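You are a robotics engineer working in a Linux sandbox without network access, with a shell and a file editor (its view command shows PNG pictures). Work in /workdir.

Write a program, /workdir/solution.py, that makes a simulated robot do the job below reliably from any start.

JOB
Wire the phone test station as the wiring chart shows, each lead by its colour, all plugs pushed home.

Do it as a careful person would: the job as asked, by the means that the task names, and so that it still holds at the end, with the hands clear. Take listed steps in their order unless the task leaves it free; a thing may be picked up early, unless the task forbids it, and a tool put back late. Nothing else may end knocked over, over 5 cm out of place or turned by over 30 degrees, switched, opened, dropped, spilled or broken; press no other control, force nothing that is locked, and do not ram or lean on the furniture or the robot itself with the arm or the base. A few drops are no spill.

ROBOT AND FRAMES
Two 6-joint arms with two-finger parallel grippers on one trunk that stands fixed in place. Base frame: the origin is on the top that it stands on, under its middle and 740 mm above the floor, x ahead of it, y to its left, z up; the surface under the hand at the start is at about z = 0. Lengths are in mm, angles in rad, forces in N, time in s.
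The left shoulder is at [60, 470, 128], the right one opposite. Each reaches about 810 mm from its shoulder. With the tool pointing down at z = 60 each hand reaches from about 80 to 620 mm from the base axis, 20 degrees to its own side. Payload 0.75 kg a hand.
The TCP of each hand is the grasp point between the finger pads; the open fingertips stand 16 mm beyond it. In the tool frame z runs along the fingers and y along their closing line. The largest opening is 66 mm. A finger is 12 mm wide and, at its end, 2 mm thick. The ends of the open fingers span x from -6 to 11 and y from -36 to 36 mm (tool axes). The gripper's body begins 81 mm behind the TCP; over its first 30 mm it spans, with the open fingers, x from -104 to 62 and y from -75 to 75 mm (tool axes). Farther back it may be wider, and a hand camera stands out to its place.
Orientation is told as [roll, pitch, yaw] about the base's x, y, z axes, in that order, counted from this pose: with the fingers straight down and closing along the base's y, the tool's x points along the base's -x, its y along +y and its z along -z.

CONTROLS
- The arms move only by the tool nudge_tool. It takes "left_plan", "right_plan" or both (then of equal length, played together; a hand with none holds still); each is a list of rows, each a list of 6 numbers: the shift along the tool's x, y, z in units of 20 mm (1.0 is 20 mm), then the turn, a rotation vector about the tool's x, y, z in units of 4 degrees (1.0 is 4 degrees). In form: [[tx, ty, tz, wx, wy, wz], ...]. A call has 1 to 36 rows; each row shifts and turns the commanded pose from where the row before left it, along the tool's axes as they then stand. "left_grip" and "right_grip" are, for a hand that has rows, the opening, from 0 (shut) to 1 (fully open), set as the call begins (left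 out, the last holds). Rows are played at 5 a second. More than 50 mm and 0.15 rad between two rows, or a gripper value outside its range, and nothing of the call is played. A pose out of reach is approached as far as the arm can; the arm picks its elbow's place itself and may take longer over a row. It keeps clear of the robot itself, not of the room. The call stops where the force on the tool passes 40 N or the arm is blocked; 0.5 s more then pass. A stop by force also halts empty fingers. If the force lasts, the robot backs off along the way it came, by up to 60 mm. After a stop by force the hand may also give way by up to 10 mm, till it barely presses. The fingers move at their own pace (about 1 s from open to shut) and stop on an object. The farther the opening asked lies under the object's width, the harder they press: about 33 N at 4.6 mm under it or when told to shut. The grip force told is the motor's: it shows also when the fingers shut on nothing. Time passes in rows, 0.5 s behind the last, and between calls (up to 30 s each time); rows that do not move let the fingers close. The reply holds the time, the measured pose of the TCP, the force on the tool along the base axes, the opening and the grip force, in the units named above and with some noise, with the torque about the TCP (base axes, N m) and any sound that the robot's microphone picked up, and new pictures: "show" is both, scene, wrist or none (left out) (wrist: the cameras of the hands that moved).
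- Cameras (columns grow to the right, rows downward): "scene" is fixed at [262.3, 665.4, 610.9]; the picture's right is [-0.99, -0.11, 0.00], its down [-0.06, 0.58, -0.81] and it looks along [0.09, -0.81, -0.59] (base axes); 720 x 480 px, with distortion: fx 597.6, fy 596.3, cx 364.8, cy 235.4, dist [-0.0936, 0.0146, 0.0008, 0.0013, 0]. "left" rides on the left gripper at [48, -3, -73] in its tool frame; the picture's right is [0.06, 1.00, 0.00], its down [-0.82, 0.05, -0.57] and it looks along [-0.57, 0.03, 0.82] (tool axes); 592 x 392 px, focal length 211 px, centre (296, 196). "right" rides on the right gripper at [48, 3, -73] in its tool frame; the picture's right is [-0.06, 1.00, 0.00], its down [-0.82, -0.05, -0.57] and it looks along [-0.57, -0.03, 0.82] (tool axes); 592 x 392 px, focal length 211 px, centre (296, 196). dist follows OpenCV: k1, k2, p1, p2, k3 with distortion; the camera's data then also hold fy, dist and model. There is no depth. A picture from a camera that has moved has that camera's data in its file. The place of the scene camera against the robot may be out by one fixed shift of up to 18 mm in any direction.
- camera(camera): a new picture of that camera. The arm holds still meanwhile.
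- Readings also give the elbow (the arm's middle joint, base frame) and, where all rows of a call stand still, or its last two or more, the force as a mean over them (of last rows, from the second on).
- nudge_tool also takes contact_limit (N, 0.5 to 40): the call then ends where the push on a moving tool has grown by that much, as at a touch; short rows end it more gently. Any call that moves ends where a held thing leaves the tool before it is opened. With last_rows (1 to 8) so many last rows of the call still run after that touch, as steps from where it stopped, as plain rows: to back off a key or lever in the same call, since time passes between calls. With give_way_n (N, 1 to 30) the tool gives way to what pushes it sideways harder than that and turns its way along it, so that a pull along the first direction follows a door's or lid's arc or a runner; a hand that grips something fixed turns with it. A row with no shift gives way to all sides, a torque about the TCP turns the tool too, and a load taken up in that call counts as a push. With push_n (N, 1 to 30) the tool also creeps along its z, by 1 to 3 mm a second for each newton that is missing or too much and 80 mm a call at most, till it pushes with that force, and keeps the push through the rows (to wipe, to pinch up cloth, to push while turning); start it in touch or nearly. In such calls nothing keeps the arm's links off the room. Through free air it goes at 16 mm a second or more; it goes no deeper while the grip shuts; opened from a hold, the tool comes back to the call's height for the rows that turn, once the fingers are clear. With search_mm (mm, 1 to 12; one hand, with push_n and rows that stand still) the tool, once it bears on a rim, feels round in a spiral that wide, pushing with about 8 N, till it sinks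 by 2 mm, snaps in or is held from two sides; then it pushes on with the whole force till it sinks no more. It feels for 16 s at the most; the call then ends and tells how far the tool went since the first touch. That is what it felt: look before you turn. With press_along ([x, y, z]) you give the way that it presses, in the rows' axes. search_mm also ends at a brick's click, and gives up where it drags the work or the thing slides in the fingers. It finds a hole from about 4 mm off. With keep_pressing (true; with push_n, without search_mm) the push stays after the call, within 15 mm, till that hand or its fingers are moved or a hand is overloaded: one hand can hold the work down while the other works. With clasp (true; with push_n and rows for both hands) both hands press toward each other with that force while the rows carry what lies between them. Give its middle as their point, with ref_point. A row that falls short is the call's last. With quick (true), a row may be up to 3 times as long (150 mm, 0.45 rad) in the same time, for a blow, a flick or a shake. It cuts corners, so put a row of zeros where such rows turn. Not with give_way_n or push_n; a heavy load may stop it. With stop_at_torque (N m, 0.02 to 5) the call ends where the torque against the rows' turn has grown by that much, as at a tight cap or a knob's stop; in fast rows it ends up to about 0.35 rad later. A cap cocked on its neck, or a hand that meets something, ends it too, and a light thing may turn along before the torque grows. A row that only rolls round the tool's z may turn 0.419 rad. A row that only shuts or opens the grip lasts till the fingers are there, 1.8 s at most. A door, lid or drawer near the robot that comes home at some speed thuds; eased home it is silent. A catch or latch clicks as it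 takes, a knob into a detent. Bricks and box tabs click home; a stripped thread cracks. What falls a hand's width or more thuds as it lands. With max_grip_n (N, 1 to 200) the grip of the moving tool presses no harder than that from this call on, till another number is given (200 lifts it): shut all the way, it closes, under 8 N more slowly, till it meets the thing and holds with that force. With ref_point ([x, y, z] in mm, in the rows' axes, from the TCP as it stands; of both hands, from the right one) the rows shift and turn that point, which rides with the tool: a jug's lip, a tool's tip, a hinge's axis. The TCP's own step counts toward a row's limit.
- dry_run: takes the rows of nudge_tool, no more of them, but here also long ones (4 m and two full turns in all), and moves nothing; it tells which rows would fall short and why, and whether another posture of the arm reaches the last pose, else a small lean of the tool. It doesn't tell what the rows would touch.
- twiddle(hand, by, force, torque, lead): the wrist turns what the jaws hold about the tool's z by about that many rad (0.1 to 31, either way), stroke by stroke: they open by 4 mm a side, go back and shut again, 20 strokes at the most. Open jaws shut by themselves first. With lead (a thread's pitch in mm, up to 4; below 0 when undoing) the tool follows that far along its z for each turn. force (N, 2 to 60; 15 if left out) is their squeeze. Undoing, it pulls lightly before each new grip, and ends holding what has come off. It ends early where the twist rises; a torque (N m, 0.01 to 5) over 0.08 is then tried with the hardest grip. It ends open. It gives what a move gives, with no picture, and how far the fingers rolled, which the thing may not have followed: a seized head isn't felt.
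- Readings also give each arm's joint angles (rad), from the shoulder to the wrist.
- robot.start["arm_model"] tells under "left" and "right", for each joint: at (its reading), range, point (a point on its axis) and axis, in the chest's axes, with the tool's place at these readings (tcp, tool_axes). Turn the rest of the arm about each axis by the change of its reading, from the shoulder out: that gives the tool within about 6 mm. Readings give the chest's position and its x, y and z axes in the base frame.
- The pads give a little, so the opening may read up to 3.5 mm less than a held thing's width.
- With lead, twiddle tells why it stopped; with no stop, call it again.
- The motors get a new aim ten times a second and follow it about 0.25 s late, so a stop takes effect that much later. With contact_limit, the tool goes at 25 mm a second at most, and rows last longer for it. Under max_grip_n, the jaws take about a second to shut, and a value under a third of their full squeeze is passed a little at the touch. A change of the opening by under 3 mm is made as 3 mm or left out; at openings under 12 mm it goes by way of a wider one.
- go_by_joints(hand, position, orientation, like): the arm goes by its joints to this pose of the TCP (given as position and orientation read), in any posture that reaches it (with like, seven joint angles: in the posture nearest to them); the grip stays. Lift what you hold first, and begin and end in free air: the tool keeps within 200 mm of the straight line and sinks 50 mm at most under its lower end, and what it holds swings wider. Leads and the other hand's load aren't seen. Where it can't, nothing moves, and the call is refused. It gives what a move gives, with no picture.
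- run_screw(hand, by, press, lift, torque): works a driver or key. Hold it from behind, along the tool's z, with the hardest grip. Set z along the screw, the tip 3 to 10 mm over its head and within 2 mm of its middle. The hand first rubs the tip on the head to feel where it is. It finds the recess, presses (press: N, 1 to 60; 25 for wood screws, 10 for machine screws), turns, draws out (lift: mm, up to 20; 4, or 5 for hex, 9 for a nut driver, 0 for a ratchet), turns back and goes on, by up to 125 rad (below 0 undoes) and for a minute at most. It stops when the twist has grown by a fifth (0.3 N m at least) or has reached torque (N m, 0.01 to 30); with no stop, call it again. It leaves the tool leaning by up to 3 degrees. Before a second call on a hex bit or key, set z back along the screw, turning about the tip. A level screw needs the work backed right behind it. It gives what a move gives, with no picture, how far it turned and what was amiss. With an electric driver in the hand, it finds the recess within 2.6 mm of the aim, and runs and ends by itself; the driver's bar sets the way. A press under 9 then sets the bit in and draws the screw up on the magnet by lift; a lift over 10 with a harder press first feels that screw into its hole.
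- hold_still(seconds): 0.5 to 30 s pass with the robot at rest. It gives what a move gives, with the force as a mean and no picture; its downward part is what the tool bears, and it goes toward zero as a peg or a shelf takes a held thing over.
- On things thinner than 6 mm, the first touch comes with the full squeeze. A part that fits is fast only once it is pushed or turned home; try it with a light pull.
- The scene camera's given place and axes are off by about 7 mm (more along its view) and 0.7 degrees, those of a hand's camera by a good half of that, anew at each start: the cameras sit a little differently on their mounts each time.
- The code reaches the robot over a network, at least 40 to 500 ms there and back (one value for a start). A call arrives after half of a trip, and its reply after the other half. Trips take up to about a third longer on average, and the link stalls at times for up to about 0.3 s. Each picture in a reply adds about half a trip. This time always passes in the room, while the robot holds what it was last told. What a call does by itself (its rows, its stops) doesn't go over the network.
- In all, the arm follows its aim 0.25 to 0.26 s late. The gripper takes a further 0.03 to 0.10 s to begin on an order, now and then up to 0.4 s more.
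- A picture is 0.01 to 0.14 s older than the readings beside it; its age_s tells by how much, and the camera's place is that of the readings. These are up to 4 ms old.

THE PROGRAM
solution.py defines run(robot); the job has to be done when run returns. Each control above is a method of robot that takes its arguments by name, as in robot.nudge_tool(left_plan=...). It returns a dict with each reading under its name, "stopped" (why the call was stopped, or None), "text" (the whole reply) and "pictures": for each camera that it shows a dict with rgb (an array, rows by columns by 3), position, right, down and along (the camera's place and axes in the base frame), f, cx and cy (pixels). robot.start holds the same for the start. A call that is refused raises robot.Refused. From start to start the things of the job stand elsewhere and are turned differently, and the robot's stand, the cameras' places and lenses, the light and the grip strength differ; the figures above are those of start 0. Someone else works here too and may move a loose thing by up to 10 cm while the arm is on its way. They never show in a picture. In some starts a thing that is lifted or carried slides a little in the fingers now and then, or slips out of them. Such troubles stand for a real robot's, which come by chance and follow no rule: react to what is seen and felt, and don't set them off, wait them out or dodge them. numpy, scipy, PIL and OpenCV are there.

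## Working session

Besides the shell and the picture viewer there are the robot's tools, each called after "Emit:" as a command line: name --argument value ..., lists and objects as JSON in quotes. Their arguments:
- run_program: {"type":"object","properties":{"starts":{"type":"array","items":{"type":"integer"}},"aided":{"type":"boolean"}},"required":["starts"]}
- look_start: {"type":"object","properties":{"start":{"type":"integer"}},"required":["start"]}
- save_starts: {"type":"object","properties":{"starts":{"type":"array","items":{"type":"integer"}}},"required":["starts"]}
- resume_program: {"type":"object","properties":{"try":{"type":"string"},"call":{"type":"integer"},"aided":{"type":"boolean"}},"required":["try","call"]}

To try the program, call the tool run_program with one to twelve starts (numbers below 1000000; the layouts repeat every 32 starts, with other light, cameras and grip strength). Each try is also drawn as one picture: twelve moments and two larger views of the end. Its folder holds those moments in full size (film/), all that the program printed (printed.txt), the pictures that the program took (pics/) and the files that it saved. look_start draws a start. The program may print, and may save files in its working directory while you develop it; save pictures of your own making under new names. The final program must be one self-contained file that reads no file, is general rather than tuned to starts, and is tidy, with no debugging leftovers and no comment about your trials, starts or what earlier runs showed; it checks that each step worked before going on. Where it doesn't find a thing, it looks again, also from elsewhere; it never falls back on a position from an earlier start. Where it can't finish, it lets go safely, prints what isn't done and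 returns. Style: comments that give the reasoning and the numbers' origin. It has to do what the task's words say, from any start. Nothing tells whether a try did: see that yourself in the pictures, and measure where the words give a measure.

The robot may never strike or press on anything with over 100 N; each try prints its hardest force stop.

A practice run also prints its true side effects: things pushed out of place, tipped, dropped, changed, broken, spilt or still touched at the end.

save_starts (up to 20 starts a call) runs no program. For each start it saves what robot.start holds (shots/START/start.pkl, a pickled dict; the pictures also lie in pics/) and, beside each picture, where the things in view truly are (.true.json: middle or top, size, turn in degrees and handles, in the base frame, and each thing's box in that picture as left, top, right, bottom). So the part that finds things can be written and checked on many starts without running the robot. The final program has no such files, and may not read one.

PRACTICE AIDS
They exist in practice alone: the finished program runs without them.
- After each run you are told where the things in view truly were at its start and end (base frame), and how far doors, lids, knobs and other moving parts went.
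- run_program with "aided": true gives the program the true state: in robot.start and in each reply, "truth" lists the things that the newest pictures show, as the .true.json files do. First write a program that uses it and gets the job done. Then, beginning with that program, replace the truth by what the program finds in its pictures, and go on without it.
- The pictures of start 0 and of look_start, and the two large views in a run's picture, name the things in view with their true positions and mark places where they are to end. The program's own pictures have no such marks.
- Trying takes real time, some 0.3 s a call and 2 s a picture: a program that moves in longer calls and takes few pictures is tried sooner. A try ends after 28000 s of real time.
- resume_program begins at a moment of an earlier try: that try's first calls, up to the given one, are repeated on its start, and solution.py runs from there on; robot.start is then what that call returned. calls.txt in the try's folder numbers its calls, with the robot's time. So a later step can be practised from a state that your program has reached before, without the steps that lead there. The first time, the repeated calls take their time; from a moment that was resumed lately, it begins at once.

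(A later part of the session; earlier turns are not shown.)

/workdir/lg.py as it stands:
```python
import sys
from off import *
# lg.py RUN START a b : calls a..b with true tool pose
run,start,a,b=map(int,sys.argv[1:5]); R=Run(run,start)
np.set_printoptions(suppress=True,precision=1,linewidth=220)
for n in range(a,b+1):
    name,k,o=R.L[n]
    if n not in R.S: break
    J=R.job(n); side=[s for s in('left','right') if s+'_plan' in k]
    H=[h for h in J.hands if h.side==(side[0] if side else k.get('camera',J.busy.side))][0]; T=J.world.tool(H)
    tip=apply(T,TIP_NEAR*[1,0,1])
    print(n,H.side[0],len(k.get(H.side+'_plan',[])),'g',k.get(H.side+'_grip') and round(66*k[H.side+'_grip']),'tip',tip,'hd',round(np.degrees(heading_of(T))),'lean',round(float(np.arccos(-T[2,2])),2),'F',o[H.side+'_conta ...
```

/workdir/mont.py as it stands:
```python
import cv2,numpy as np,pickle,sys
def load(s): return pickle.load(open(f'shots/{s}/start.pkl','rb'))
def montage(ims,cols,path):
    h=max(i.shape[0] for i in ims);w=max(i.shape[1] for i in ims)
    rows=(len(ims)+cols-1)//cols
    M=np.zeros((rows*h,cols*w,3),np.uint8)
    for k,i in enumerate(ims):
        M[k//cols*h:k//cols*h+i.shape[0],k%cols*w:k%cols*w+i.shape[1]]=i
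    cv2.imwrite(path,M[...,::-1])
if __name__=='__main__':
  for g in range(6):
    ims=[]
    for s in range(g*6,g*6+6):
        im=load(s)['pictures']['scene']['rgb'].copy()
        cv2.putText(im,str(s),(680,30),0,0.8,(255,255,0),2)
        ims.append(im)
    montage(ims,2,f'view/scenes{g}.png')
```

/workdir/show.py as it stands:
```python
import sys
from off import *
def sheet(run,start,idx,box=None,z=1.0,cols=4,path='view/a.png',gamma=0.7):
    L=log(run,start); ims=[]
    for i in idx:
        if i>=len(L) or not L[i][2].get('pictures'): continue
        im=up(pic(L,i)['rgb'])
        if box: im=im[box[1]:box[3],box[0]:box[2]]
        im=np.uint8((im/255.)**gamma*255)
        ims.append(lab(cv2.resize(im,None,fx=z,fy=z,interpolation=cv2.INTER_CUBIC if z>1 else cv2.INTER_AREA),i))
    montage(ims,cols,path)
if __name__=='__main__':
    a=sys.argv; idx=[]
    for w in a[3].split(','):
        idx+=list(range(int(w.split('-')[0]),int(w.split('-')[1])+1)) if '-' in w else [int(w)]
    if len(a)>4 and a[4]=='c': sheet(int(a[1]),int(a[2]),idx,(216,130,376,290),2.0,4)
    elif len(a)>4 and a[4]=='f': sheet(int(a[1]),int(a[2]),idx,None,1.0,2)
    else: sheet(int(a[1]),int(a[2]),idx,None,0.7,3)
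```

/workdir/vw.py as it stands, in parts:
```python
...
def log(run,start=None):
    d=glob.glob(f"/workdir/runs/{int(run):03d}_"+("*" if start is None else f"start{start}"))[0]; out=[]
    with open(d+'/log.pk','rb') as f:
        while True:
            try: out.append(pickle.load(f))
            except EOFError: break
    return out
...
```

View /workdir/view/a.png

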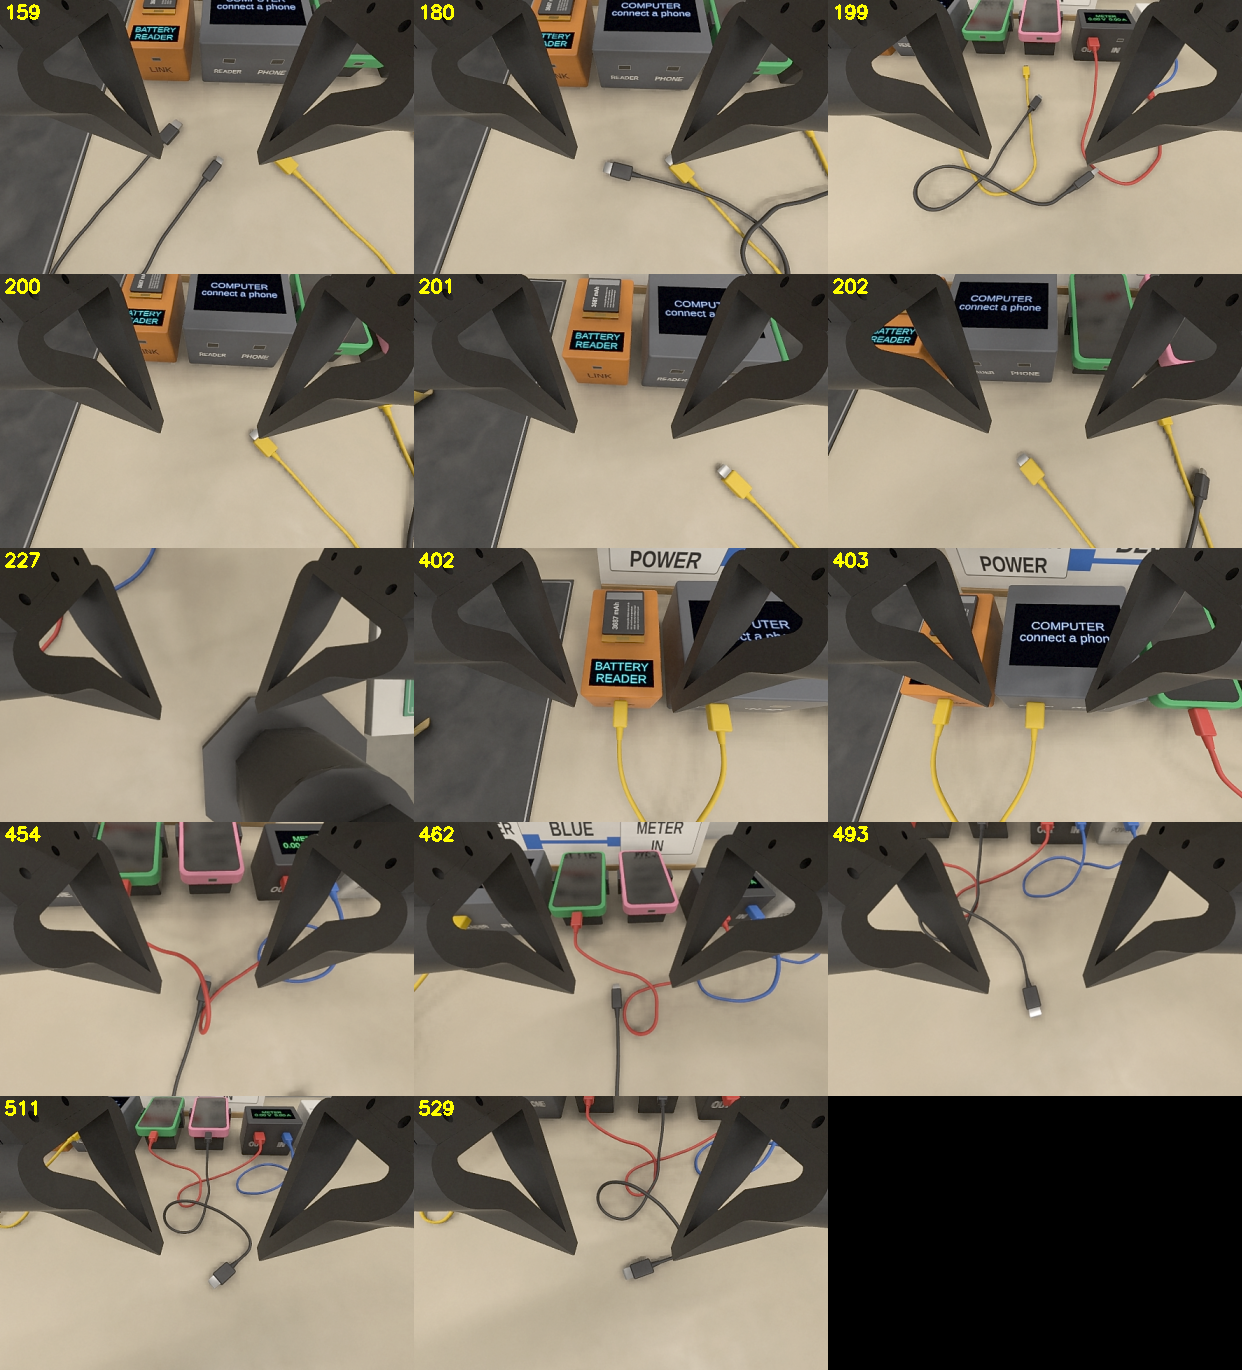

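```bash
cd /workdir && for s in 116 104 101 102 117 120 108 119 118; do grep -h -A12 "   lean " runs/037_start$s/notes.txt | grep "lean\|held\|shut\|SETB\|press" | cut -c1-120 | sed "s/^/$s /"; done; awk '/^173 /,/^297 /' runs/037_start116/notes.txt | grep -v "push\|nose\|wiggle\|down\|saw" | cut -c1-150; python3 show.py 37 116 173,184,185,186,187,188,189,190,191,192,193,194,195,196,230,240,241,242,243,244,245,246,247,248,255,264,265,266,267
```

```text
116    lean 186 0.5 12.2 3.4
116    shut 193 11.3 [3.4 2.7 0.6] [-0.5 -0.7  2.2]
116    held 195 0.79 [  5.   -0.2   3.2   0.1 -19.2  -0.1]
116    held 196 0.78 [  4.9  -0.1   3.    0.  -18.4   0.1]
116 SETBACK 196 the plug doesn't sit well in the fingers
116    lean 243 0.7 12.2 3.5
116    shut 246 11.3 [ 1.3  0.  -0.2] [-0.3  0.9  4.2]
116    held 248 0.8 [  3.   -0.    2.8   0.1 -13.6  -0.2]
116 SETBACK 248 the plug sits too askew in the fingers
104    lean 207 0.5 16.6 4.9
104    shut 214 15.9 [1.2 3.5 0.1] [-1.  -1.8  2. ]
104    held 216 0.74 [  1.4  -0.2   1.5  -0.  -11.8   0.4]
173 blue meter IN [ 380. -227.] 54 merit 0.81 crossed 0 None 
   shift grip right 0.1 [-10.   0.] 1.0 41
   spot [ 342. -185.] 0
   pull 6
   hover 174 0.88 [ 0.4  0.4 -0.1  0.8  0.6  0.1] (280, 346)
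   hover 177 0.97 [-0.5  0.2  0.6 -0.8  0.8 -0.2] (88, 102)
   shut 181 11.3 [ 0.4  0.5 -0.2] [ 0.1 -0.8  8. ]
   free 182 172 0.0
   lean 186 0.5 12.2 3.4
   shut 193 11.3 [3.4 2.7 0.6] [-0.5 -0.7  2.2]
   free 194 164 0.0
   held 195 0.79 [  5.   -0.2   3.2   0.1 -19.2  -0.1]
   held 196 0.78 [  4.9  -0.1   3.    0.  -18.4   0.1]
SETBACK 196 the plug doesn't sit well in the fingers
   look 202 right [ 341. -140.] (136, 147)
202 blue meter IN [ 336. -146.] 55 merit 0.82 crossed 0 ('right', 0.38) 
   pull 6
   hover 203 0.97 [ 0.6  0.5  0.  -0.2  0.7  0.1] (192, 250)
   hover 206 0.99 [-0.5 -1.4  0.9 -0.8 -0.8 -0.3] (58, 87)
   shut 212 11.3 [-0.3  0.3 -1.8] [ 0.1 -0.6  3. ]
   free 213 167 0.0
   held 214 0.94 [ 1.4 -0.3  0.9  0.  -6.7  0.1]
   socket 215 0.92 (28, 30) [0.4 0.1]
   socket 216 0.9 (38, 41) [ 0.2 -0. ]
   peck (0, 0)
      load 218 [-0.   0.9 -0.3] [-9.4 -1.5  1.6] None
   press 224 snap [ 6.7 -0.4 -0.3] [-0.7 -0.4 -2.4]
   look 228 left [338. 249.] (103, 118)
   look 229 left [297. 191.] (95, 111)
   look 230 left [297. 191.] (91, 108)
230 black pink phone [298. 191.] -36 merit 0.79 crossed 0 None 
   shift grip left 0.3 [-10.   0.] 1.0 41
   spot [313.  10.] 0
   pull 6
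   hover 232 0.81 [ 0.2 -1.1  0.1 -1.4  1.  -0. ] (205, 273)
   hover 235 0.66 [-0.2  0.3  0.4  1.2 -0.5  0.1] (39, 78)
   shut 238 11.3 [ 0.2  0.3 -0.3] [-0.5  1.   5.8]
   free 239 171 0.0
   lean 243 0.7 12.2 3.5
   shut 246 11.3 [ 1.3  0.  -0.2] [-0.3  0.9  4.2]
   free 247 159 0.0
   held 248 0.8 [  3.   -0.    2.8   0.1 -13.6  -0.2]
SETBACK 248 the plug sits too askew in the fingers
   look 255 right [339. -51.] (130, 136)
255 black pink phone [328. -47.] -31 merit 0.5 crossed 115 ('right', 0.5) 
   pull 6
   hover 256 0.66 [ 5.3 -4.6  0.5 17.2 22.8 -4.3] (169, 194)
   hover 259 0.3 [-4.1  3.8  0.8  3.7 -2.6  3.5] (38, 38)
   shut 264 11.3 [ 0.5 -0.1 -2.6] [-0.5 -0.6  3.5]
   free 265 166 0.0
   held 266 0.55 [  1.    0.4   2.3   0.1 -24.3  -0.4]
   held 267 0.57 [-3.6 -0.1 -1.1 -0.1 -9.9  0.6]
SETBACK 267 the plug sits too askew in the fingers
   look 273 right [341.   1.] (205, 211)
273 black pink phone [338.   1.] -15 merit 0.99 crossed 60 ('right', 0.5) 
   pull 23
   hover 274 0.69 [-0.   0.1  0.1  0.6  0.   0.2] (163, 187)
   hover 277 0.63 [ 0.2  0.1  0.1 -0.5  0.6 -0. ] (24, 36)
   shut 281 11.3 [-0.5 -0.7 -0.4] [-0.7 -0.2  4.3]
   free 282 169 0.0
   held 283 0.92 [ 0.6 -0.   0.4  0.  -2.9  0.1]
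   socket 284 0.97 (62, 70) [-0.  0.]
   socket 285 0.93 (56, 65) [ 0. -0.]
   peck (0, 0)
      load 287 [ 1.6 -0.5 -0.2] [-7.5 -1.2 -0.6] None
   press 293 snap [ 7.3 -0.  -0.3] [-0.3  0.  -0.9]
   look 297 left [329. 208.] (100, 120)
297 black computer PHONE [327. 194.] 60 merit 0.8 crossed 0 ('left', 0.5) 
```

View /workdir/view/a.png

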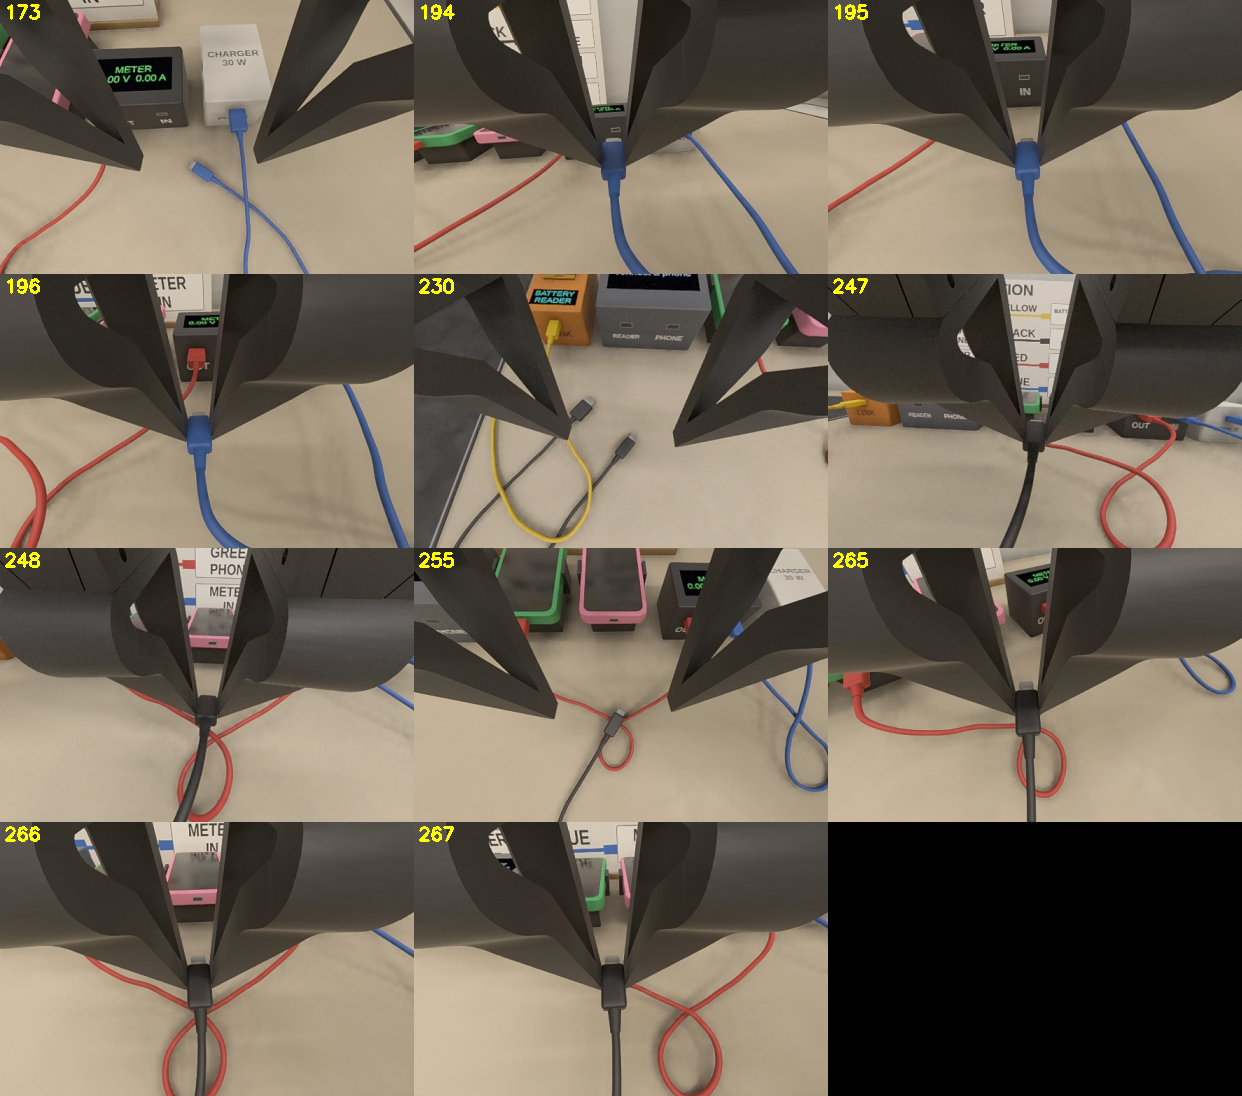

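```bash
cd /workdir; python3 lg.py 37 116 183 195 | cut -c1-130; python3 lg.py 37 116 240 248 | cut -c1-130; python3 - <<'E'
from vw import log
L=log(37,116)
for rng,nm in ((range(182,197),'narrow blue'),(range(239,249),'narrow black')):
  for n in rng:
    for t in L[n][2].get('truth') or []:
        if t['name'].startswith(nm): print(n,t['centre'],t.get('size'),t.get('turned'))
E
```

```text
183 r 14 g None tip [ 339.7 -183.3   16.2] hd 0 lean 0.11 F [0.9, 0.0, 0.1] w 11.3 33.0   
184 r 3 g None tip [ 339.8 -185.4    9.6] hd 0 lean 0.1 F [0.1, 0.1, 0.8] w 11.3 33.2   
185 r 3 g None tip [ 339.2 -186.2    2.7] hd 0 lean 0.1 F [-0.2, 0.2, 1.6] w 11.3 33.0   
186 r 4 g 0.0 tip [ 339.  -185.5    2. ] hd 0 lean 0.1 F [-0.5, 0.2, 1.1] w 12.2 3.4   
187 r 11 g None tip [ 341.4 -186.2    3.8] hd 0 lean 0.51 F [-0.2, -0.6, -2.1] w 12.2 4.2   
188 r 3 g None tip [ 340.3 -185.2    2.1] hd 0 lean 0.5 F [-0.3, -2.2, 0.5] w 12.2 3.6   
189 r 3 g None tip [ 340.8 -185.     0.8] hd 0 lean 0.51 F [-0.5, -0.9, 1.4] w 12.2 3.2   
190 r 3 g None tip [ 341.2 -184.9    0.2] hd 0 lean 0.51 F [0.4, -0.8, 0.9] w 12.2 3.1   
191 r 3 g None tip [ 341.2 -184.7    0.2] hd 0 lean 0.51 F [-1.0, -0.8, 1.6] w 12.2 3.6   
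192 r 3 g None tip [ 341.3 -183.9    0.3] hd 0 lean 0.51 F [-1.7, -1.6, 1.6] w 12.2 3.8   
193 r 5 g 0.0 tip [ 342.4 -183.3    0.6] hd 0 lean 0.52 F [-0.7, -1.7, 3.7] w 11.3 33.2   
194 r 6 g None tip [ 336.2 -185.5   56.9] hd 0 lean 0.52 F [-0.4, 0.3, -1.4] w 11.3 32.9 P  
195 r 8 g None tip [ 328.2 -188.4   43.1] hd 0 lean 0.09 F [-0.6, -1.5, 0.0] w 11.3 33.7 P  
240 l 11 g None tip [312.9  10.   16.3] hd 0 lean 0.31 F [1.4, -0.4, -0.4] w 11.3 32.8   
241 l 3 g None tip [311.9  10.1   9. ] hd 0 lean 0.3 F [-0.2, 0.3, -0.6] w 11.3 32.7   
242 l 3 g None tip [311.2  10.6   1.6] hd 0 lean 0.3 F [-0.4, -0.3, 0.5] w 11.3 32.7   
243 l 4 g 0.0 tip [310.6  10.6   0.1] hd 0 lean 0.3 F [-0.5, -0.3, 2.2] w 12.2 3.5   
244 l 6 g None tip [312.8  10.1   2.3] hd 0 lean 0.7 F [-0.3, -0.8, 2.2] w 12.4 3.5   
245 l 2 g None tip [312.5  10.1  -0.2] hd 0 lean 0.7 F [0.3, -0.9, 4.1] w 12.4 4.2   
246 l 5 g 0.0 tip [312.5  10.6  -0.2] hd 0 lean 0.7 F [0.3, 0.7, 4.4] w 11.3 32.9   
247 l 6 g None tip [307.2  11.4  51.9] hd 0 lean 0.7 F [0.7, -1.2, -1.0] w 11.3 32.6 P  
248 l 8 g None tip [320.5 -50.8  44.2] hd 0 lean 0.26 F [0.1, -0.5, 0.8] w 11.3 32.9 P  
182 [381.0, -233.0, 58.0] [12.0, 8.0, 40.0] None
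183 [347.0, -186.0, 20.0] [12.0, 8.0, 40.0] None
184 [347.0, -188.0, 14.0] [12.0, 8.0, 40.0] None
185 [347.0, -189.0, 7.0] [12.0, 8.0, 40.0] None
186 [346.0, -188.0, 6.0] [12.0, 8.0, 40.0] None
187 [346.0, -189.0, 10.0] [12.0, 8.0, 40.0] None
188 [345.0, -188.0, 8.0] [12.0, 8.0, 40.0] None
189 [345.0, -188.0, 7.0] [12.0, 8.0, 40.0] None
190 [346.0, -188.0, 6.0] [12.0, 8.0, 40.0] None
191 [346.0, -188.0, 6.0] [12.0, 8.0, 40.0] None
192 [346.0, -187.0, 6.0] [12.0, 8.0, 40.0] None
193 [347.0, -186.0, 6.0] [12.0, 8.0, 40.0] None
194 [341.0, -188.0, 63.0] [12.0, 8.0, 40.0] None
195 [336.0, -191.0, 48.0] [12.0, 8.0, 40.0] None
196 [336.0, -143.0, 48.0] [12.0, 8.0, 40.0] None
239 [294.0, 197.0, 57.0] [12.0, 8.0, 40.0] None
240 [318.0, 12.0, 20.0] [12.0, 8.0, 40.0] None
241 [317.0, 13.0, 13.0] [12.0, 8.0, 40.0] None
242 [317.0, 13.0, 6.0] [12.0, 8.0, 40.0] None
243 [316.0, 13.0, 4.0] [12.0, 8.0, 40.0] None
244 [315.0, 13.0, 8.0] [12.0, 8.0, 40.0] None
245 [315.0, 13.0, 6.0] [12.0, 8.0, 40.0] None
246 [315.0, 13.0, 6.0] [12.0, 8.0, 40.0] None
247 [310.0, 14.0, 58.0] [12.0, 8.0, 40.0] None
248 [327.0, -49.0, 50.0] [12.0, 8.0, 40.0] None
```

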